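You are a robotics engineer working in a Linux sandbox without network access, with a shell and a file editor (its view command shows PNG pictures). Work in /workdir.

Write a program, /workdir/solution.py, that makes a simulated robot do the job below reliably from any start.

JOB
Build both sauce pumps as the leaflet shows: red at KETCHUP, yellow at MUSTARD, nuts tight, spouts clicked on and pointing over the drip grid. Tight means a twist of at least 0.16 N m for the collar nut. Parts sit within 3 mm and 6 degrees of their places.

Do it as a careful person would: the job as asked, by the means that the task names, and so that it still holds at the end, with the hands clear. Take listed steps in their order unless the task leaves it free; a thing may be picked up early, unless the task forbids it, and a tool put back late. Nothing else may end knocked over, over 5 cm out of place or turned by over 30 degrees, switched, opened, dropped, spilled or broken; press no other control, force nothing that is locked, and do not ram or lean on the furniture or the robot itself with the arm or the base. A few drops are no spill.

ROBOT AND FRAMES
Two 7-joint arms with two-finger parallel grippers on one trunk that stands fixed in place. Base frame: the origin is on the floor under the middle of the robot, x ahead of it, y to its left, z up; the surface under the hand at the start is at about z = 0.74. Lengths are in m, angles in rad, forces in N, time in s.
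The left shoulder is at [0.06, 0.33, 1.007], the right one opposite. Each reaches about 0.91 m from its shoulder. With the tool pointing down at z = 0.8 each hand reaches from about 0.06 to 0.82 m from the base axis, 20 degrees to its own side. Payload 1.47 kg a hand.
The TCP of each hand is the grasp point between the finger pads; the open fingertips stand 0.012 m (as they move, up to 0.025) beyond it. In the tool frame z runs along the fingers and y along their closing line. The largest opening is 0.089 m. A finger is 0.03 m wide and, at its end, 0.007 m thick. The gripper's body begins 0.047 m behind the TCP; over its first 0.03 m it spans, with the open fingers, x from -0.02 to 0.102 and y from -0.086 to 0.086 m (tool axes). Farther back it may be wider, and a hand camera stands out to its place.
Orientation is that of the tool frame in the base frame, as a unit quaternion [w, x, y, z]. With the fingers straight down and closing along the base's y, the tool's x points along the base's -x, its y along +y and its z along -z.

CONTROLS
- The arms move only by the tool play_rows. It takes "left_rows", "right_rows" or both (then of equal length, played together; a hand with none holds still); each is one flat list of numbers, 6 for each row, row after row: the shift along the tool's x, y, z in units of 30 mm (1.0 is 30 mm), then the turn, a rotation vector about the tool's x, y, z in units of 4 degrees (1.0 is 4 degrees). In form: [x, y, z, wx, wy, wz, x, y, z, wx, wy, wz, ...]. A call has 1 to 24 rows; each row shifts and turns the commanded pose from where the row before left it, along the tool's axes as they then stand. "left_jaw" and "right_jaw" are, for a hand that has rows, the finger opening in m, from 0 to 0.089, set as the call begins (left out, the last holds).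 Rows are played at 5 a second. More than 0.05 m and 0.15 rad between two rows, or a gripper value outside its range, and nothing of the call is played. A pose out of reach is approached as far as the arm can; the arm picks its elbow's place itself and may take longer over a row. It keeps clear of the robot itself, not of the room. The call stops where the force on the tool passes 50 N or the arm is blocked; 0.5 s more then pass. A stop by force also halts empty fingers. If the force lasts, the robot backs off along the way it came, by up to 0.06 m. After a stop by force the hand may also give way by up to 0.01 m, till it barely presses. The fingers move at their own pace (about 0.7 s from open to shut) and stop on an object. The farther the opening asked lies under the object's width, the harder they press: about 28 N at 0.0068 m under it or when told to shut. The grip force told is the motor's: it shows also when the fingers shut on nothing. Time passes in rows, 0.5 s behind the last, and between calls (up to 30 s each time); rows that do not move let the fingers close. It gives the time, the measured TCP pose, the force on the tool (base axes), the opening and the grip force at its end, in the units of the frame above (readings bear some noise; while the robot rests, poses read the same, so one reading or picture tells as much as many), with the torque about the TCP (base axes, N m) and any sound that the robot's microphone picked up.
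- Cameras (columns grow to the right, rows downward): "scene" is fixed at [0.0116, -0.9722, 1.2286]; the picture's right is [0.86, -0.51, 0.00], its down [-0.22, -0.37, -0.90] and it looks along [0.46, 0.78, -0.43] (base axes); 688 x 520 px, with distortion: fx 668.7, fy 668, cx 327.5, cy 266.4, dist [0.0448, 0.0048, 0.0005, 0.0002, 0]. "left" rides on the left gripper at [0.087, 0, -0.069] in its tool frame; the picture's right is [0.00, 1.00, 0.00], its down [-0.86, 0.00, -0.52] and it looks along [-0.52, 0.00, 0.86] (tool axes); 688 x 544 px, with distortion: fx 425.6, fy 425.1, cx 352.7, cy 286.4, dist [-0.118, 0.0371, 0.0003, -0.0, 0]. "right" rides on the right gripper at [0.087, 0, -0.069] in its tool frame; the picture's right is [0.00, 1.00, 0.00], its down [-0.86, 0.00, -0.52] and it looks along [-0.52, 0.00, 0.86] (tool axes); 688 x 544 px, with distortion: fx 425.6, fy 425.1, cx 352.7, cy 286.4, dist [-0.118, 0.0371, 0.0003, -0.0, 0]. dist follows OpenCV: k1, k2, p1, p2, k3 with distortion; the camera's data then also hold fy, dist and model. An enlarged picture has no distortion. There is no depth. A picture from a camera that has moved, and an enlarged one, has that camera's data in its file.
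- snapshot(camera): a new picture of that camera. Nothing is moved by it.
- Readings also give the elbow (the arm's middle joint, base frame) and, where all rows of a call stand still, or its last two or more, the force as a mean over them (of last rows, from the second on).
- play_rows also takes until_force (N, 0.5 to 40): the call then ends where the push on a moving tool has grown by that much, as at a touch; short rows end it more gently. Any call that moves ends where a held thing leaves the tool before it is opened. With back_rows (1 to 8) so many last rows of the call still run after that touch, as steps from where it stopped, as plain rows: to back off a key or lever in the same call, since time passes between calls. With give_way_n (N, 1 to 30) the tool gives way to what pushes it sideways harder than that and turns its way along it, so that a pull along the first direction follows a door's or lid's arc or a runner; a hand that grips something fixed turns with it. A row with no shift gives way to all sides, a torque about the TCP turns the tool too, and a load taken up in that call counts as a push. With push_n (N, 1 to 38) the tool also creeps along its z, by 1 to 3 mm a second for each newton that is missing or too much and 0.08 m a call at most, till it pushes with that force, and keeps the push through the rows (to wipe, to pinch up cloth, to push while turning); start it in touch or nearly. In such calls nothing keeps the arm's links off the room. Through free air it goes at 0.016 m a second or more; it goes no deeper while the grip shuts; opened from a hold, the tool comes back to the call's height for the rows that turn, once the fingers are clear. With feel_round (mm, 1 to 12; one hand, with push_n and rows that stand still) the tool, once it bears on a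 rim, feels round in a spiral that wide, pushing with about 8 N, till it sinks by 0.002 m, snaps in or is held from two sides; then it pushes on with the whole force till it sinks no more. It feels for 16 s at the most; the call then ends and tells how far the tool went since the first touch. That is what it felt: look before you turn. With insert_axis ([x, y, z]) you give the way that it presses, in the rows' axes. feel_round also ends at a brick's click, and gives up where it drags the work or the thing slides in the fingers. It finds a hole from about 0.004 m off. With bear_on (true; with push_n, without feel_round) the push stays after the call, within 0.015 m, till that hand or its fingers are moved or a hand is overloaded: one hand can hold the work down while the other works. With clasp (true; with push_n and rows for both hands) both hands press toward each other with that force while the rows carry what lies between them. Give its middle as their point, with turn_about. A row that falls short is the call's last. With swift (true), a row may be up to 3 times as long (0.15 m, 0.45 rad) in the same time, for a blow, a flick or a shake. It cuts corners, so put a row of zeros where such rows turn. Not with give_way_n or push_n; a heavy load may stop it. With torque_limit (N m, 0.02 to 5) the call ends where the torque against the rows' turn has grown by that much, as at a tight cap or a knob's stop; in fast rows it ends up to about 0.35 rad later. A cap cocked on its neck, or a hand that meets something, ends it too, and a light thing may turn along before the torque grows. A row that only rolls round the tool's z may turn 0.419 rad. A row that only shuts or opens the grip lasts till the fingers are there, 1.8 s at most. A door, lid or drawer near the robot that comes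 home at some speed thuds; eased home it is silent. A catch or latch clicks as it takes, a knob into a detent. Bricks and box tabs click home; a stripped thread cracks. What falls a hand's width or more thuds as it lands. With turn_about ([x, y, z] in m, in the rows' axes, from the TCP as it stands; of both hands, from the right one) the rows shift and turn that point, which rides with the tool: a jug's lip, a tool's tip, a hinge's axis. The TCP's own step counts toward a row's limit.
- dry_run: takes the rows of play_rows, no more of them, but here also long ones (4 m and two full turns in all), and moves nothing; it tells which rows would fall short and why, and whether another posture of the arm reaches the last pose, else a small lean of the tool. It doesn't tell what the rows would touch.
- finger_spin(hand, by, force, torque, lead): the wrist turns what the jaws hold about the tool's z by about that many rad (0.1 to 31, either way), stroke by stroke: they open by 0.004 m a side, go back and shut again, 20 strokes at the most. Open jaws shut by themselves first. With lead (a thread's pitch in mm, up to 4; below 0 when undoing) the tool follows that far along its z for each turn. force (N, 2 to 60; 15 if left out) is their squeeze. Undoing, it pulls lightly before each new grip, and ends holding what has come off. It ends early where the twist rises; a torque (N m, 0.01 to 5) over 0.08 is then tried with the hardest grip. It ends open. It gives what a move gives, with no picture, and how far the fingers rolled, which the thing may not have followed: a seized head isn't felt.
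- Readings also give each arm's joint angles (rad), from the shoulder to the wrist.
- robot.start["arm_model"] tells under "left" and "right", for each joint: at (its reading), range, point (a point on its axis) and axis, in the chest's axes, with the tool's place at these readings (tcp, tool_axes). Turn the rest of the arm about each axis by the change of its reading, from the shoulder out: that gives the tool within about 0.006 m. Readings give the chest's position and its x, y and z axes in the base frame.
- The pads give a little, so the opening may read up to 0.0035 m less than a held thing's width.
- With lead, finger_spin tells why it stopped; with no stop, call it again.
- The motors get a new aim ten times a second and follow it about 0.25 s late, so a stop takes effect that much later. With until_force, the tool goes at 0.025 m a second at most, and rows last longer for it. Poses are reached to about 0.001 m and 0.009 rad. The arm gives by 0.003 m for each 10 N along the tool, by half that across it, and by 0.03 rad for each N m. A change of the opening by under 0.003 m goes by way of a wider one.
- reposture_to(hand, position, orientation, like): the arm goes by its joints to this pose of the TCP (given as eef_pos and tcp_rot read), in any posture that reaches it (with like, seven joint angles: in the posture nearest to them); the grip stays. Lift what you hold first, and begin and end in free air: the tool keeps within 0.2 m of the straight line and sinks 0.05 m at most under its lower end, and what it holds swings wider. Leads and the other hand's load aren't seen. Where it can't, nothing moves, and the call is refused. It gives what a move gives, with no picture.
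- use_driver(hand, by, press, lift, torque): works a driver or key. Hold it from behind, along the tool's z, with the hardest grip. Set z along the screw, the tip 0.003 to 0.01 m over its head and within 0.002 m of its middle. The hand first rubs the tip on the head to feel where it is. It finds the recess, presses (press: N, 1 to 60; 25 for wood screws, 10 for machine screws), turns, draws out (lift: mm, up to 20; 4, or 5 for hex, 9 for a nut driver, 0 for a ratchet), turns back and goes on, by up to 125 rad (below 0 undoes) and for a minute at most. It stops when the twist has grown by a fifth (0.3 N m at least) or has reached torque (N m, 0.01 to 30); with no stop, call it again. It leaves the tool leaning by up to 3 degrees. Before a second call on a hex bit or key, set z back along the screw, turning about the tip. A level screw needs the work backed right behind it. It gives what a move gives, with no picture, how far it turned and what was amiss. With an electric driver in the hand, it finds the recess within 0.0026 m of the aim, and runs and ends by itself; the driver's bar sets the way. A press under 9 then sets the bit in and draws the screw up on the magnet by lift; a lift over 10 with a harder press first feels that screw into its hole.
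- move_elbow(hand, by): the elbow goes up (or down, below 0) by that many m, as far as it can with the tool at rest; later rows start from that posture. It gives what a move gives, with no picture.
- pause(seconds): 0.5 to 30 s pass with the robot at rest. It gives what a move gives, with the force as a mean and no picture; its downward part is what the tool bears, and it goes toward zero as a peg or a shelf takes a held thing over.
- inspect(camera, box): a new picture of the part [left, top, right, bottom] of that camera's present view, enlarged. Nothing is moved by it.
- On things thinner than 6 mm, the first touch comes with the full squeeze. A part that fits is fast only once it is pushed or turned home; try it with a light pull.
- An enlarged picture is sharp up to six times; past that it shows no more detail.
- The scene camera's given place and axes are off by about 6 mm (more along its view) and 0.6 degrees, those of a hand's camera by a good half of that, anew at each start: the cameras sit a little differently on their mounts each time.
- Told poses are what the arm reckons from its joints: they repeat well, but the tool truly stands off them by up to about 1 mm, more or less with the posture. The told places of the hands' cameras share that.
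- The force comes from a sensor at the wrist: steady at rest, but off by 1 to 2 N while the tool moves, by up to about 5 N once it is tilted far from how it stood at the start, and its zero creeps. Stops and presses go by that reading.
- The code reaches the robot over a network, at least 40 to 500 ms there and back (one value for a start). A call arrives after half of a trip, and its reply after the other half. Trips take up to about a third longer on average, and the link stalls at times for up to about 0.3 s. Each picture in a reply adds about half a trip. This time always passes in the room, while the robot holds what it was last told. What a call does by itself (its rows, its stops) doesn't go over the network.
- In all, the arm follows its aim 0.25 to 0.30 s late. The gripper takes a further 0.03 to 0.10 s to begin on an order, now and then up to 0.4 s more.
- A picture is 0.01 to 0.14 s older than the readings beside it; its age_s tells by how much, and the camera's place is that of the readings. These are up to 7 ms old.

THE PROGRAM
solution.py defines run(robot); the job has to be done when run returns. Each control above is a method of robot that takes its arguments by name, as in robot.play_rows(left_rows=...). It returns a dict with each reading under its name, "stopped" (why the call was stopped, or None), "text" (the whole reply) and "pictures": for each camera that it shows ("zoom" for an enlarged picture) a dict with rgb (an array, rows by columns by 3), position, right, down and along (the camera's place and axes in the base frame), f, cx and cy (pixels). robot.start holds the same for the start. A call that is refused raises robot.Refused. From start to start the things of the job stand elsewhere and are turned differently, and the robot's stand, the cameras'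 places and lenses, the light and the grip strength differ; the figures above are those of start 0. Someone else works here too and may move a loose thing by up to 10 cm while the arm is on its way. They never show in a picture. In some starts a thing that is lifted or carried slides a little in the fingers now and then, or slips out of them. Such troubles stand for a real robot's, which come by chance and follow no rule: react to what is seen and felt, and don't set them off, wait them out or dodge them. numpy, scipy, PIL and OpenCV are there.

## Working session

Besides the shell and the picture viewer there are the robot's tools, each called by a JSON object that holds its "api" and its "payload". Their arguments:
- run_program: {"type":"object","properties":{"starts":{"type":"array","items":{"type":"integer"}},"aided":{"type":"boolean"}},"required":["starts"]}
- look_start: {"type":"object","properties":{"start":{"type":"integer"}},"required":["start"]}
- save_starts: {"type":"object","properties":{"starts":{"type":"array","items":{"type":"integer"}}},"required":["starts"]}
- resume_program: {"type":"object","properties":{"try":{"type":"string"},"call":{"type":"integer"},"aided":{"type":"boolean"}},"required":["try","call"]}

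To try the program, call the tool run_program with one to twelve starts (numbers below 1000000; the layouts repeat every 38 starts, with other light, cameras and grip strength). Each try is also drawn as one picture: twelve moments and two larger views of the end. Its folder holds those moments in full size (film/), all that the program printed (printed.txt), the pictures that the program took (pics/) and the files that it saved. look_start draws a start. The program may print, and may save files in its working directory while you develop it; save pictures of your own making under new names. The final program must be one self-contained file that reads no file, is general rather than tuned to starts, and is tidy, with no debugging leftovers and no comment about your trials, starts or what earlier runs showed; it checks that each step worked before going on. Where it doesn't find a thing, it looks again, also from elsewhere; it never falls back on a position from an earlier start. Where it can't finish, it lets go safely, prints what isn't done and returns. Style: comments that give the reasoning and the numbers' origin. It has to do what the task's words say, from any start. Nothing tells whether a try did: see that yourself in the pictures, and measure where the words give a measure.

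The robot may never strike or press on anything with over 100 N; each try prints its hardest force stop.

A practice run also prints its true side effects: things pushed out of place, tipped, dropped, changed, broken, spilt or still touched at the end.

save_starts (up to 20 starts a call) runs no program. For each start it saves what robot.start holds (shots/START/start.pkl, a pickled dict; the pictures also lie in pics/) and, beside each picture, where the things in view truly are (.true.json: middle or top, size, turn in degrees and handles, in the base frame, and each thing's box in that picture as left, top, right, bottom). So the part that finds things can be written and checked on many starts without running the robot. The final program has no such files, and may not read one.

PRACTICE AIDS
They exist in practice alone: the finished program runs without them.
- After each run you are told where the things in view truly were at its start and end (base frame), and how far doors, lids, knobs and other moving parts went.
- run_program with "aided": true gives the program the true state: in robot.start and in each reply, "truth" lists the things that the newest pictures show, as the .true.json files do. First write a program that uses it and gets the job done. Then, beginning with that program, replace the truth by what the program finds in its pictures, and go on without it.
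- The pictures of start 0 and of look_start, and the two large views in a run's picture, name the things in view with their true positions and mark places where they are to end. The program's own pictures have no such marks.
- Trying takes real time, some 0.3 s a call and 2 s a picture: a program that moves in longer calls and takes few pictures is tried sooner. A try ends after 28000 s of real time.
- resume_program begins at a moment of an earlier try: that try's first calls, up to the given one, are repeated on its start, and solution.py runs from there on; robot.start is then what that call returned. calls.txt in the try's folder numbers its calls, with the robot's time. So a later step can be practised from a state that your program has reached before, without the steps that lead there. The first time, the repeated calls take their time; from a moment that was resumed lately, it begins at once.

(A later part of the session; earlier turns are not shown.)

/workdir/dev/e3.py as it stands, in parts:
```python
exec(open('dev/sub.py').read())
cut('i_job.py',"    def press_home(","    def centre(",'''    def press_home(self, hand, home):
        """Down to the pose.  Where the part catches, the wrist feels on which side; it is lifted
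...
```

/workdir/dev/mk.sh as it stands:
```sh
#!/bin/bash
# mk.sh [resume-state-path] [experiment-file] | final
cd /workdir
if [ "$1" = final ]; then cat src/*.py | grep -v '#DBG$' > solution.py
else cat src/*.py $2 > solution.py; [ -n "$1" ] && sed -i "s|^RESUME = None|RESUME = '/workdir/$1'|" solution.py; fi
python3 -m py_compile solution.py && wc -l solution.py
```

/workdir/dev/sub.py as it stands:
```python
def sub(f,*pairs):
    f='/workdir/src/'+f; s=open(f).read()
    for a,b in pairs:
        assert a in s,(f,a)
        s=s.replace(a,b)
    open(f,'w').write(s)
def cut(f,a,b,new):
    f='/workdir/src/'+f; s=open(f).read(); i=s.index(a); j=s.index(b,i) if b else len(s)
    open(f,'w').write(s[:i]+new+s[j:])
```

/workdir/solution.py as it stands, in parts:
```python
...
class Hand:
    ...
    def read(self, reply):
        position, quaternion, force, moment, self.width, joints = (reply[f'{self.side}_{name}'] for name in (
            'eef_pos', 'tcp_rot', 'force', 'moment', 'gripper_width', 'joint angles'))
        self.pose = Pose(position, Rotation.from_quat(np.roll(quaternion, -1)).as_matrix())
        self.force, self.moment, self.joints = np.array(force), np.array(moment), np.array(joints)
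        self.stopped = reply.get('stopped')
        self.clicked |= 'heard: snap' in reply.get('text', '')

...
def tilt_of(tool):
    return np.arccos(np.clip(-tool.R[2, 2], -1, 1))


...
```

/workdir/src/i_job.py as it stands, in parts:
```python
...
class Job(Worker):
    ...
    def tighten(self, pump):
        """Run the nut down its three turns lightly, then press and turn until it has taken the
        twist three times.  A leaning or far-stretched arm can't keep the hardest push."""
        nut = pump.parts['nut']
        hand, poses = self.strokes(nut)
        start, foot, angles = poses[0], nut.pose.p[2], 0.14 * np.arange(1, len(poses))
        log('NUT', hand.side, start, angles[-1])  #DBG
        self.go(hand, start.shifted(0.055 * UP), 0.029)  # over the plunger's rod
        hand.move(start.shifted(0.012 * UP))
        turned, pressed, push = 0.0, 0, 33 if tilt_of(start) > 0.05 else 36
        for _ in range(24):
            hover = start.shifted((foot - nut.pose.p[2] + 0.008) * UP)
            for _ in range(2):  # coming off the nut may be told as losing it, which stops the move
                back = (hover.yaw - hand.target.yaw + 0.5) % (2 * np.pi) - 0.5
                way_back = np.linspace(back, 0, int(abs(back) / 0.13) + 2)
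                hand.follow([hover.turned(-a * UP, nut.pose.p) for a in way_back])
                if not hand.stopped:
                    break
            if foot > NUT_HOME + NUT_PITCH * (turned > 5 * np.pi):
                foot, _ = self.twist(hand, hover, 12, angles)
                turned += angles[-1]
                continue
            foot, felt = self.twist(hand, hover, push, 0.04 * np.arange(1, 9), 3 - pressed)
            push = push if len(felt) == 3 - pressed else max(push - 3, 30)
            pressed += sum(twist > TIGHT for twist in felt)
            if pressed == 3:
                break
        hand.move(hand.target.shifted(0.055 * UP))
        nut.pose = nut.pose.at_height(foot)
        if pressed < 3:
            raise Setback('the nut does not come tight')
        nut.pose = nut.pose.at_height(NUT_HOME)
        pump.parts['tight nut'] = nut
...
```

```bash
cd /workdir && cat > /tmp/e.py <<'EOF'
exec(open('dev/sub.py').read())
sub('i_job.py',
("""        turned, pressed, push = 0.0, 0, 33 if tilt_of(start) > 0.05 else 36
""","""        hardest = 33 if tilt_of(start) > 0.05 else 36  # N
        turned, pressed, push = 0.0, 0, hardest
"""),
("""            push = push if len(felt) == 3 - pressed else max(push - 3, 30)
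""","""            push = min(push + 1, hardest) if len(felt) == 3 - pressed else max(push - 3, 30)
"""))
EOF
python3 /tmp/e.py && dev/mk.sh final && sed -n 1,620p solution.py
```

```text
2397 solution.py
"""Builds the two sauce pumps in the leaflet's order.

The hand cameras survey the table and are calibrated on a jar.  Every part is then
measured from close by, gripped where the hand has room, measured again in the fingers
and lowered onto its measured seat under a force guard.  A last look checks the seat.
Lengths are in metres, save in the tables of shapes and grips, which are in millimetres.
"""
from collections import Counter, namedtuple
from copy import copy
from itertools import chain, islice, product

import cv2
import numpy as np
from scipy.fft import fft2, ifft2
from scipy.ndimage import gaussian_filter1d
from scipy.optimize import least_squares
from scipy.spatial.transform import Rotation

MM = 0.001
UP = np.array([0.0, 0.0, 1.0])
TABLE = 0.740               # the table's top, from the task
TRAY_FLOOR = TABLE + 0.004  # the trays are 4 mm thick


class Setback(Exception):
    """A step did not work; the hand is free to try it again."""


class Refusal(Setback):
    """The robot would not make a move."""


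class Slip(Setback):
    """A part left the fingers."""


class Impasse(Setback):
    """A part is lost or out of reach; only a new look at the table can help."""


# ---------------------------------------------------------------- geometry

def turn(vector):
    return cv2.Rodrigues(np.asarray(vector, float))[0]


def rotvec(R):
    return Rotation.from_matrix(R).as_rotvec()


def wrap(angle):
    return (angle + np.pi) % (2 * np.pi) - np.pi


def unit(v):
    return v / (np.linalg.norm(v, axis=-1, keepdims=True) + 1e-12)


def level(angle):
    """The horizontal unit vector (or vectors) of a compass angle."""
    return np.stack([np.cos(angle), np.sin(angle), np.zeros_like(angle)], -1)


def compass(v):
    return np.arctan2(v[1], v[0])


def apart(a, b):
    """Distance as seen from above."""
    return np.linalg.norm((a - b)[..., :2], axis=-1)


def lattice(xs, ys, zs):
    return np.stack(np.meshgrid(xs, ys, zs, indexing='ij'), -1).reshape(-1, 3)


def spread(half, step):
    """Evenly spaced numbers from -half to half, 0 among them."""
    n = int(np.ceil(half / step))
    return np.arange(-n, n + 1) * step


def aim(heading, tilt=0.0):
    """Tool axes with the camera's side toward heading and the fingers leaning that way by
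    tilt.  The closing line stays level, so the pads stay upright at any tilt."""
    c, s = np.cos(tilt), np.sin(tilt)
    return turn(heading * UP) @ np.array([[c, 0, s], [0, -1, 0], [s, 0, -c]])


class Pose:
    """Position p and axes R of a frame.  pose @ x maps a pose or points out of that frame."""

    def __init__(self, p=(0, 0, 0), R=np.eye(3)):
        self.p, self.R = np.array(p, float), R

    def __matmul__(self, other):
        if isinstance(other, Pose):
            return Pose(self @ other.p, self.R @ other.R)
        return np.asarray(other) @ self.R.T + self.p

    def inverse(self):
        return Pose(-self.R.T @ self.p, self.R.T)

    def shifted(self, by):
        return Pose(self.p + by, self.R)

    def at_height(self, z):
        return Pose([self.p[0], self.p[1], z], self.R)

    def turned(self, vector, about):
        R = turn(vector)
        return Pose(about + R @ (self.p - about), R @ self.R)

    @property
    def yaw(self):
        return compass(self.R[:, 0])



# ---------------------------------------------------------------- shapes

class Solid:
    """A block, or a drum about its own z, given by its middle's pose and its half sizes."""

    def __init__(self, pose, half, is_round):
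        self.pose, self.half, self.is_round = pose, np.array(half, float), is_round

    def corners(self, margin=0.0):
        a, b, c = self.half + margin
        if not self.is_round:
            return self.pose @ lattice([-a, a], [-b, b], [-c, c])
        rim = a * level(np.arange(16) * np.pi / 8)
        return self.pose @ np.r_[rim - c * UP, rim + c * UP]

    def cloud(self):
        """Points on its surface, about 12 mm apart."""
        points = lattice(*[np.linspace(-h, h, int(h / 0.006) + 2) for h in self.half])
        points = points[(np.abs(points) >= self.half - 1e-9).any(1)]
        if self.is_round:
            points[:, :2] *= self.half[0] / np.maximum(np.hypot(points[:, :1], points[:, 1:2]), self.half[0])
        return self.pose @ points

    def contains(self, points, depth):
        local = np.abs(self.pose.inverse() @ points)
        within = apart(local, 0) < self.half[0] - depth if self.is_round else True
        return within & (local < self.half - depth).all(-1)

    def hides(self, points, eye):
        """Whether the lines of sight cross the solid, shrunk so that it spares its own edges."""
        P = self.pose.inverse() @ points
        d = self.pose.inverse() @ eye - P + 1e-12
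        half = self.half - 0.0005
        ends = np.sort([(-half - P) / d, (half - P) / d], axis=0)
        first, last = np.maximum(ends[0].max(1), 0), ends[1].min(1)
        if self.is_round:
            dd, pd, pp = ((u[:, :2] * v[:, :2]).sum(1) for u, v in ((d, d), (P, d), (P, P)))
            root = np.sqrt(np.maximum(pd * pd - dd * (pp - half[0] ** 2), 0))
            first, last = np.maximum(first, (-pd - root) / dd), np.minimum(last, (-pd + root) / dd)
        return first < last

    def flanks(self, eye):
        """The two lines along which a drum's side meets its background.  Seen end on, they
        shrink to nothing, and so do their numbers of points."""
        r, _, c = self.half
        local = self.pose.inverse() @ eye
        opening = np.arccos(r / max(np.hypot(local[0], local[1]), r))
        feet = r * level(compass(local) + np.array([-opening, opening]))
        rows = np.concatenate([line(self.pose @ (f - c * UP) / MM, self.pose @ (f + c * UP) / MM) for f in feet])
        return rows[::1 + int(0.25 / (apart(unit(local), 0) + 0.005))]


def drum(radius, low, high, x=0.0, y=0.0):
    middle = np.array([x, y, (low + high) / 2])
    return Solid(Pose(middle * MM), np.array([radius, radius, (high - low) / 2]) * MM, True)


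def block(xs, ys, zs):
    spans = np.array([xs, ys, zs]) * MM
    return Solid(Pose(spans.mean(1)), np.ptp(spans, axis=1) / 2, False)


def pipe(radius, start, end, height):
    """A drum that lies along x."""
    middle = np.array([(start + end) / 2, 0, height]) * MM
    return Solid(Pose(middle, turn([0, np.pi / 2, 0])), np.array([radius, radius, (end - start) / 2]) * MM, True)


# An edge is an array of rows [point, direction], about 1.2 mm apart on small parts.

def line(a, b):
    a, b = np.array(a) * MM, np.array(b) * MM
    n = int(np.clip(np.linalg.norm(b - a) / 0.0015, 3, 50))
    return np.c_[a + np.outer((np.arange(n) + 0.5) / n, b - a), np.tile(unit(b - a), (n, 1))]


def circle(radius, height, x=0.0, y=0.0):
    n = int(np.clip(2 * np.pi * radius / 1.2, 32, 120))
    out = level(np.arange(n) * 2 * np.pi / n)
    return np.c_[(radius * out + [x, y, height]) * MM, np.cross(UP, out)]


def frame(xs, ys, height, corner=0.0):
    """A level rectangle, less its rounded corners."""
    (x0, x1), (y0, y1) = xs, ys
    return np.concatenate([line((x0 + corner, y, height), (x1 - corner, y, height)) for y in ys]
                          + [line((x, y0 + corner, height), (x, y1 - corner, height)) for x in xs])


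class Shape:
    """A thing in its own frame: origin under the middle of its foot, z up when it stands.
    flanks are the drums whose sides show as edges; colour is what the points of skin show."""

    def __init__(self, solids, edges, flanks=(), colour=None, skin=()):
        self.solids, self.edges, self.flanks = solids, edges, flanks
        self.colour, self.skin = colour, skin
        self.corners = np.concatenate([s.corners() for s in solids])
        self.cloud = np.concatenate([s.cloud() for s in solids])
        self.middle = (self.corners.min(0) + self.corners.max(0)) / 2
        self.reach = np.linalg.norm(self.corners - self.middle, axis=1).max()
        self.height = self.corners[:, 2].max()
        self.radius = solids[0].half[0] if solids[0].is_round else solids[0].half[:2].min()

    def contains(self, points, depth=0.001):
        return np.any([solid.contains(points, depth) for solid in self.solids], axis=0)

    def visible(self, rows, eye):
        return rows[~np.any([s.hides(rows[:, :3], eye) for s in self.solids], axis=0)]

    def outline(self, pose, eye):
        """The edges that show from the eye, in the base frame."""
        eye = pose.inverse() @ eye
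        rows = self.visible(np.concatenate(self.edges + [s.flanks(eye) for s in self.flanks]), eye)
        return np.c_[pose @ rows[:, :3], rows[:, 3:] @ pose.R.T]


class MirrorBall(Shape):
    def outline(self, pose, eye):
        """Its rim is faint, as it mirrors the table; the mirrored horizon is its strong edge."""
        middle = pose @ (self.radius * UP)
        sight = unit(eye - middle)
        round_about = level(np.arange(40) * np.pi / 20)
        rim = unit(round_about - np.outer(round_about @ sight, sight))
        horizon = unit(round_about + sight)
        return np.concatenate([np.c_[middle + self.radius * n, unit(np.roll(n, -1, 0) - np.roll(n, 1, 0))]
                               for n in (rim, horizon)])


# Sizes were measured in enlarged pictures and by the gripper's opening.
WELL_X, WELL_Y, RECESS_Y = 60, 30, -59.5  # in the stand, whose front is toward its -y
SLAT_PITCH = 14


def tray(side):
    """A tray with its row of holders, which runs either way (side 1 or -1), or bare (0)."""
    holders = [(19.5, 16, 85), (15.5, 16, 28), (7.3, 16, -30), (7.6, 11, -85)] if side else []
    rims = ([block((-118, 118), (k * 166.5, k * 170), (0, 14.5)) for k in (-1, 1)]
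            + [block((k * 126.5, k * 130), (-158, 158), (0, 14.5)) for k in (-1, 1)]
            + [Solid(Pose(np.array([i * 122.7, j * 162.7, 7.25]) * MM, turn(i * j * np.pi / 4 * UP)),
                     np.array([2.2, 8.5, 7.25]) * MM, False) for i in (-1, 1) for j in (-1, 1)])  # the rounded corners
    return Shape(rims + [drum(r, 4, h, side * x, 10) for r, h, x in holders],
                 [frame((-129.7, 129.7), (-169.2, 169.2), 14, 18)]
                 + [circle(r, h, side * x, 10)[::3] for r, h, x in holders],
                 colour='teal', skin=[frame((-120, 120), (-160, 160), 4)])


SHAPES = {
    'tray': tray(0),
    'stand': Shape([block((-122, 122), (-30, 92), (0, 65.6)), block((-122, 122), (-92, -30), (0, 8)),
                    block((-90, 90), (-92, -89), (8, 14.5))]
                   + [block((k * 87, k * 90), (-92, -30), (8, 14.5)) for k in (-1, 1)],
                   [circle(47.5, 65.6, -WELL_X, WELL_Y), circle(47.5, 65.6, WELL_X, WELL_Y),
                    frame((-122, 122), (-30, 92), 65.6), frame((-122, 122), (-92, 92), 8),
                    frame((-87, 87), (-89, 0), 14.5), frame((-90, 90), (-92, 0), 14.5)]),
    'grid': Shape([block((-85, 85), (-27.3, 27.3), (0, 16))],
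                  [frame((-84.6, 84.6), (-26.9, 26.9), height, 7) for height in (1.2, 17.5)]
                  + [frame((-82.5, 82.5), (-25.3, 25.3), 17.5, 4)]
                  + [line((x + side, -18, 15.7), (x + side, 18, 15.7))[::2]
                     for x in np.arange(-5, 6) * SLAT_PITCH for side in (-1.6, 1.6)],
                  colour='dark', skin=[frame((-77, 77), (-15, 15), 16)]),
    'jar': Shape([drum(46.4, 0, 100)], [circle(46.45, 100), circle(43.85, 100)], [drum(46.5, 5, 98)],
                 'sauce', [circle(45.1, 100), circle(46.4, 70)]),
    'lid': Shape([drum(47.5, 7, 10), drum(22.8, 10, 22), drum(42, 0, 7)],
                 [circle(47.4, 10), circle(22.3, 22), circle(16.8, 22)], colour='pale', skin=[circle(36, 10)]),
    'cylinder': Shape([drum(21, 93, 97.7), drum(15.4, 1, 93), drum(16, 98, 110.4)],
                      [circle(15, 112), circle(13.5, 112), circle(12.5, 110.5), circle(16, 110), circle(21, 97.3),
                       circle(15.4, 1.5)], [drum(15.5, 2, 93)],
                      'pale', [circle(18.5, 98), circle(15, 50)]),
    'ball': MirrorBall([drum(8, 0, 16)], [], colour='mirror', skin=[circle(3, 16)]),
    'spring': Shape([drum(11.3, 0, 54)], [circle(11.3, 54), circle(9.7, 54), circle(11.3, 1)], [drum(11.2, 2, 53)]),
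    'plunger': Shape([drum(12, 0, 14), drum(6, 14, 100)],
                     [circle(4.8, 100), circle(6, 98.6), circle(6, 88), circle(12, 14)], [drum(6, 16, 98)],
                     'sauce', [circle(2.5, 100), circle(6, 94), circle(9.5, 14)]),
    'nut': Shape([drum(22, 0, 19)], [circle(21.5, 19), circle(7.3, 19), circle(21.9, 0.3)], colour='dark',
                 skin=[circle(14, 19), circle(22, 10)]),
    'ring': Shape([drum(11, 0, 14)], [circle(10.7, 14), circle(6.6, 14), circle(10.9, 0.3)], [drum(10.9, 1, 13)],
                  'blue', [circle(8.8, 14), circle(11, 7)]),
    'spout': Shape([drum(16.9, 0, 29.8), pipe(4.65, 15, 84, 20.25)], [circle(15, 30), circle(17, 28), circle(17, 0.3)],
                   [drum(17, 1, 27), pipe(4.65, 18, 78, 20.25)], 'sauce', [circle(9, 30), circle(17, 13)]),
}


# ---------------------------------------------------------------- pictures

CAMERA = np.array([0.087, 0.0, -0.069])  # the hand camera's place in the tool frame
CAMERA_TILT = 0.545                      # the tool's tilt at which that camera looks straight down


def fingertip(width):
    """How far the fingertips stand beyond the TCP: they swing on 55 mm links, from 12 mm
    when open to 25 mm when shut."""
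    return np.sqrt(0.055 ** 2 - (width / 2 - 0.0089) ** 2) - 0.0296


def finger_solids(width):
    """Both fingers in the tool frame; each thickens in steps from its 7 mm tip."""
    tip, half = fingertip(width) / MM, width / 2 / MM
    steps = ((0, 7, -12, 0), (0, 14, -42, -10), (0, 24, -60, -38), (5, 42, -75, -52))
    return [block((-15, 15), (side * (half + inner), side * (half + outer)), (tip + back, tip + front))
            for side in (-1, 1) for inner, outer, back, front in steps]


def finger_cloud(width):
    """Points on both fingers; along their ends they lie closer than a tray's rim is thick."""
    faces = [side * (width / 2 + thickness) for side in (-1, 1) for thickness in (0, 0.007)]
    ends = lattice(spread(0.015, 0.003), faces, [fingertip(width)])
    return np.concatenate([ends] + [solid.cloud() for solid in finger_solids(width)])


class View:
    """A picture with its camera.  mount corrects the camera's told pose, in its own axes."""

    def __init__(self, picture, mount):
        self.rgb = picture['rgb']
        # The table and the steel are grey, so their tint is the camera's colour cast.
        coarse = self.rgb[::8, ::8].reshape(-1, 3).astype(np.float32)
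        grey = coarse[is_colour('pale', coarse) & (coarse.max(1) < 250)]
        self.balance = np.median(grey.mean(1, keepdims=True) / grey, axis=0) if len(grey) > 200 else 1.0
        self.told = Pose(picture['position'], np.c_[picture['right'], picture['down'], picture['along']])
        self.focal = np.array([picture['f'], picture.get('fy', picture['f'])])
        self.centre = np.array([picture['cx'], picture['cy']])
< truncated lines 342-348 >
...turn(mount[3:]))
        self.eye = self.camera.p

    def coarsened(self, size, point):
        """The same view with pixels of at least that size at a point."""
        view, scale = copy(self), self.pixel(point) / max(size, self.pixel(point))
        view.rgb, view.clear = (cv2.resize(image, None, fx=scale, fy=scale, interpolation=cv2.INTER_AREA)
                                for image in (self.rgb, self.clear))
        view.focal, view.centre = self.focal * scale, (self.centre + 0.5) * scale - 0.5
        return view

    def cover(self, solids, pose, margin=0.002):
        """Leave out the pixels behind these solids."""
        for solid in solids:
            pixels = self.project(pose @ solid.corners(margin)).round().astype(np.int32)
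            cv2.fillConvexPoly(self.clear, cv2.convexHull(pixels), 0)

    def project(self, points):
        local = (points - self.eye) @ self.camera.R
        depth = np.maximum(local[..., 2], 0.002)
        x, y = local[..., 0] / depth, local[..., 1] / depth
        r2 = np.minimum(x * x + y * y, 2.0)  # the lens model folds back far outside the picture
        k1, k2, p1, p2, _ = self.distortion
        gain = 1 + k1 * r2 + k2 * r2 * r2
        return np.stack([x * gain + 2 * p1 * x * y + p2 * (r2 + 2 * x * x),
                         y * gain + p1 * (r2 + 2 * y * y) + 2 * p2 * x * y], -1) * self.focal + self.centre

    def rays(self, pixels):
        lens = np.array([[self.focal[0], 0, self.centre[0]], [0, self.focal[1], self.centre[1]], [0, 0, 1]])
        xy = cv2.undistortPoints(np.array(pixels, float)[:, None], lens, np.array(self.distortion, float))[:, 0]
        return unit(np.c_[xy, np.ones(len(xy))]) @ self.camera.R.T

    def sample(self, pixels):
        """Colours at a 2-d array of pixels, and whether they are in clear view."""
        if pixels.size == 0:
            return np.zeros(pixels.shape[:2] + (3,)), np.zeros(pixels.shape[:2], bool)
        pixels = pixels.astype(np.float32)
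        return (cv2.remap(self.rgb, pixels, None, cv2.INTER_LINEAR).astype(np.float32),
                cv2.remap(self.clear, pixels, None, cv2.INTER_LINEAR) > 250)

    def colours(self, points):
        rgb, clear = self.sample(self.project(points)[None])
        return rgb[clear] * self.balance

    def pixel(self, point):
        """A pixel's size at that point."""
        return np.linalg.norm(point - self.eye) / self.focal[0]

    def across(self, edges):
        """Pixels of the edges' points, and the unit vectors across the edges there."""
        pixels = self.project(edges[:, :3])
        along = unit(self.project(edges[:, :3] + 1e-4 * edges[:, 3:]) - pixels)
        return pixels, np.c_[-along[:, 1], along[:, 0]]


def is_colour(name, rgb):
    """Classes wide enough for the cameras' colour casts and exposures."""
    if rgb.size == 0:
        return np.zeros(rgb.shape[:-1], bool)
    hsv = cv2.cvtColor(rgb.reshape(1, -1, 3).astype(np.float32), cv2.COLOR_RGB2HSV)
    hue, strength, value = np.moveaxis(hsv.reshape(rgb.shape), -1, 0)
    red = ((hue < 12) | (hue > 340)) & (strength > 0.42)
    yellow = (hue > 35) & (hue < 65) & (strength > 0.45)
    teal = (hue > 145) & (hue < 205) & (strength > 0.18)
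    return {'red': red, 'yellow': yellow, 'sauce': red | yellow, 'teal': teal,
            'blue': (hue > 205) & (hue < 245) & (strength > 0.4),
            'dark': (value < 125) & ((strength < 0.3) | (value < 45)),
            'pale': (value > 100) & (strength < 0.25) & ~teal,
            'steel': (value > 45) & (strength < 0.3),  # a face that stands steep mirrors the tray, but paler
            'light': value > 60,
            'mirror': (value > 60) & (strength < 0.45) & ~teal}[name]


def edge_field(rgb, clear):
    """Edge directions as doubled angles (two channels).  Every clear edge counts about 1,
    however strong; the grain, under 5 grey levels a pixel, counts little."""
    rgb = cv2.GaussianBlur(rgb, (0, 0), 0.7)
    down, right = cv2.Sobel(rgb, -1, 0, 1, scale=0.125), cv2.Sobel(rgb, -1, 1, 0, scale=0.125)
    dd, rr, dr = (cv2.transform(a * b, np.ones((1, 3))) for a, b in ((down, down), (right, right), (down, right)))
    weight = cv2.erode(clear.astype(np.uint8), np.ones((5, 5), np.uint8)) / (dd + rr + 25)
    return np.stack([(dd - rr) * weight, 2 * dr * weight], -1)


def doubled(down, right):
    return np.stack([down * down - right * right, 2 * down * right], -1)


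def mottled(strength, pixel):
    """High where edges crowd within a ball's breadth and, unlike at a spring, not round about."""
    return cv2.GaussianBlur(strength, (0, 0), 0.0035 / pixel) - 1.5 * cv2.GaussianBlur(strength, (0, 0), 0.012 / pixel)


def scan(views, shape, poses, shifts, step):
    """Of all these poses, each with all these shifts, the one whose outline fits best."""
    scores = np.zeros((len(poses), len(shifts)))
    for view in views:
        view = view.coarsened(0.7 * step, poses[0].p)  # edges as broad as the step
        field = edge_field(view.rgb.astype(np.float32), view.clear > 250)
        for score, pose in zip(scores, poses):
            edges = shape.outline(pose, view.eye)
            edges = edges[::len(edges) // 200 + 1]
            normal = view.across(edges)[1]
            pixels = view.project(shifts[:, None] + edges[:, :3])
            seen = cv2.remap(field, pixels.astype(np.float32), None, cv2.INTER_LINEAR)
            score += (seen * doubled(normal[:, 1], normal[:, 0])).sum(2).mean(1)
    i, j = np.unravel_index(scores.argmax(), scores.shape)
    return poses[i].shifted(shifts[j])


def find_edges(view, edges, span):
    """Search span pixels to both sides of each edge point for the picture's own edge.
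    Gives its pixels, the normals, where one was found, and where the view is clear."""
    pixels, normal = view.across(edges)
    steps = np.arange(-span - 2.5, span + 2.6, 0.5)
    along = np.c_[normal[:, 1], -normal[:, 0]]
    strips = [view.sample((pixels + side * along)[:, None] + steps[:, None] * normal[:, None]) for side in (-1, 0, 1)]
    clear = np.all([s[1] for s in strips], axis=(0, 2))
    slope = 2 * np.linalg.norm(gaussian_filter1d(np.mean([s[0] for s in strips], 0), 1.4, axis=1, order=1), axis=2)
    inner, at = slope[:, 1:-1], steps[1:-1]
    peak = (inner > slope[:, :-2]) & (inner >= slope[:, 2:]) & (np.abs(at) <= span) & (inner > 3.0)
    best = 1 + (peak * np.sqrt(inner) * np.exp(-(at / span) ** 2)).argmax(1)
    a, b, c = (slope[np.arange(len(slope)), best + k] for k in (-1, 0, 1))
    offset = np.clip(steps[best] + 0.25 * (a - c) / np.minimum(a - 2 * b + c, -1e-6), -span, span)
    return pixels + offset[:, None] * normal, normal, clear & peak.any(1), clear


def fit(views, shape, pose, leeway, pivot=None):
    """Refine a pose until its outline lies on the pictures' edges.  leeway says how far it
    may well be off: three shifts and three turns, in the frame pivot.  Gives the pose and,
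    for each view, the share of the outline that was found within a pixel or 0.3 mm."""
    pivot = pivot or Pose(pose.p)
    local, x, firmness = pivot.inverse() @ pose, np.zeros(6), 1 / (np.array(leeway) + 1e-7) ** 2
    for span in (4, 3, 2, 2, 2):
        normal_matrix, pull, shares = np.diag(firmness), -firmness * x, []
        for view in views:
            edges = shape.outline(pose, view.eye)
            found, normal, hit, clear = find_edges(view, edges, span)
            points = edges[:, :3]
            pixels = view.project(points)
            miss = ((found - pixels) * normal).sum(1)
            motions = list(pivot.R.T) + [np.cross(axis, points - pivot.p) for axis in pivot.R.T]
            J = np.stack([((view.project(points + 1e-5 * m) - pixels) * normal).sum(1) for m in motions], 1) / 1e-5
            weight = hit / (1 + (miss / (0.3 * span)) ** 2)
            normal_matrix, pull = normal_matrix + J.T @ (J * weight[:, None]), pull + J.T @ (weight * miss)
            close = np.abs(miss) < max(1, 0.0003 / view.pixel(points.mean(0)))
            shares.append((hit & close).sum() / max(clear.sum(), 0.5 * len(clear)))
        x = x + np.linalg.solve(normal_matrix, pull)
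        pose = pivot @ Pose(x[:3], turn(x[3:])) @ local
    return pose, np.array(shares)


def fit_held(view, shape, pose, pads):
    """Fit a held part, and give the share as fit does.  It can shift and pitch on the pads,
    but hardly move otherwise."""
    moved = pose
    for half, step in ((0.01, 0.001), (0.0012, 0.0003)):
        poses = [moved.turned(pitch * pads.R[:, 1], pads.p) for pitch in spread(half * 20, step * 20)]
        moved = scan([view], shape, poses, lattice(spread(half, step), [0], spread(half, step)) @ pads.R.T, step)
    return fit_either(view, shape, pose, moved, [0.005, 0.0005, 0.005, 0.01, 0.05, 0.01], pads)


def fit_either(view, shape, likelier, other, leeway, pivot):
    first, second = (fit([view], shape, start, leeway, pivot) for start in (likelier, other))
    pose, (share,) = second if second[1] > first[1] + 0.1 else first
    return pose, share


class Likeness:
    """The edges of a held part just where one picture showed them.  pose fits the shape to
    that picture; known is where the part was, and the frame in which they are kept."""

    def __init__(self, view, shape, pose, known):
        edges = shape.outline(pose, view.eye)
        found, _, hit, _ = find_edges(view, edges, 3)
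        points = view.eye + view.rays(found) * np.linalg.norm(edges[:, :3] - view.eye, axis=1, keepdims=True)
        self.rows = np.c_[known.inverse() @ points, edges[:, 3:] @ known.R][hit]

    def outline(self, pose, eye):
        return np.c_[pose @ self.rows[:, :3], self.rows[:, 3:] @ pose.R.T]

    def locate(self, view, before, pads, jolted):
        """Where a later picture shows the part, and how well.  Left alone, it only slides down.
        One picture tells depth poorly, and rims behind the part may pass for its own, so any
        other move is believed only on a very good fit, or after a jolt."""
        slid = scan([view], self, [before], np.outer(spread(0.01, 0.0003), UP), 0.0003)
        leeway = [0.0001, 0.0005, 0.005, 0.01, 0.002, 0.01]
        pose, share = fit_either(view, self, before, slid, leeway, Pose(pads.p, aim(pads.yaw)))
        pose = pose if jolted else pose.at_height(min(pose.p[2], before.p[2]))
        other, rival = fit_held(view, self, before, pads)
        return (other, rival) if rival > max(share + 0.15, 0.6 if jolted else 0.85) else (pose, share)


class Plan:
    """Many pictures laid onto level planes and merged: only what lies in a plane comes out
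    sharp there.  Rows run along x and columns along y, from the corner low to high.  A plan
    of the news leaves out the edges that the earlier pictures show too."""

    def __init__(self, views, low, high, step, news=False):
        self.views, self.low, self.step, self.news = views, np.array(low[:2]), step, news
        self.size = [cv2.getOptimalDFTSize(int(n)) for n in (np.array(high[:2]) - self.low) / step]
        self.spectra = {}

    def point(self, cell, z=TABLE):
        return np.r_[self.low + np.array(cell) * self.step, z]

    def cell(self, points):
        return ((points[..., :2] - self.low) / self.step).round().astype(int)

    @staticmethod
    def laid_out(view, points):
        """A view's edge field on a lattice four times as fine as these points, and its weight:
        the steeper the view, the more.  Interpolating the projection is as exact, and faster."""
        steep = np.exp(-(apart(points, view.eye) / 0.22) ** 2)
        fine = cv2.resize(np.dstack([view.project(points), steep]).astype(np.float32), None, fx=4, fy=4)
        rgb, clear = view.sample(fine[..., :2])
        return edge_field(rgb, clear).view(np.complex64)[..., 0], fine[..., 2] * clear

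    def merged(self, z, directed=True):
        """The views' mean edge field in a plane, or its mean strength."""
        total, weights = np.zeros(self.size, np.complex64), np.full(self.size, 0.02, np.float32)
        for view in self.views:
            first = np.maximum(self.cell(view.eye - 0.33), 0)
            count = (np.minimum(self.cell(view.eye + 0.33), self.size) - first) // 4
            if count.min() < 2:
                continue
            xs, ys = (self.low[k] + (first[k] + 1.5 + 4 * np.arange(count[k])) * self.step for k in (0, 1))
            points = lattice(xs, ys, [z]).reshape(*count, 3)
            field, weight = self.laid_out(view, points)
            if self.news and view.earlier:
                known = (field * self.laid_out(view.earlier, points)[0].conj()).real / (np.abs(field) ** 2 + 1e-4)
                field *= np.clip(1 - 1.5 * known, 0, 1)
            window = np.s_[first[0]:first[0] + 4 * count[0], first[1]:first[1] + 4 * count[1]]
            total[window] += (field if directed else np.abs(field)) * weight
            weights[window] += weight
        return total / weights

    def spectrum(self, layer):
        """The Fourier transform of the merged edges in one of the planes, 4 mm apart."""
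        if layer not in self.spectra:
            self.spectra[layer] = fft2(self.merged(TABLE + 0.002 + 0.004 * layer))
        return self.spectra[layer]

    def score(self, shape, pose, lifts=(0.0,)):
        """For each lift and every cell, how well the shape's outline from above fits there."""
        edges = shape.outline(pose, pose.p + 0.45 * UP)
        edges = edges[np.abs(edges[:, 5]) < 0.7]
        cells = (edges[:, :2] / self.step).round().astype(int)
        normals = doubled(edges[:, 4], -edges[:, 3]) @ [1, 1j]
        layers, totals = ((edges[:, 2] + lifts[0] - TABLE - 0.002) / 0.004).round(), [0] * len(lifts)
        for layer in np.unique(layers):
            template = np.zeros(self.size, np.complex64)
            np.add.at(template, tuple(cells[layers == layer].T), normals[layers == layer])
            template = fft2(template).conj()
            for i, lift in enumerate(lifts):
                totals[i] = totals[i] + self.spectrum(layer + round((lift - lifts[0]) / 0.004)) * template
        scores = ifft2(np.array(totals)).real / len(edges)
        if isinstance(shape, MirrorBall):  # it also shows as a mottled spot
            for score, lift in zip(scores, lifts):
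                score += mottled(self.merged(pose.p[2] + lift + shape.radius, directed=False).real.copy(), self.step)
        return scores

    def peaks(self, score, count):
        """The cells of the highest local maxima."""
        cells = np.argwhere((score >= cv2.dilate(score, np.ones((15, 15), np.uint8))) & (score > 0.05))
        return cells[np.argsort(-score[tuple(cells.T)])[:count]]


def sight_jars(views):
    """Where single pictures show a jar of each colour best; good to about 8 mm."""
    shape, best = SHAPES['jar'], {}
    for view in views:
        plan = Plan([view], view.eye - 0.25, view.eye + 0.25, 0.0024)
        score, = plan.score(shape, Pose([0, 0, TABLE + 0.002]))
        for cell in plan.peaks(score, 3):
```

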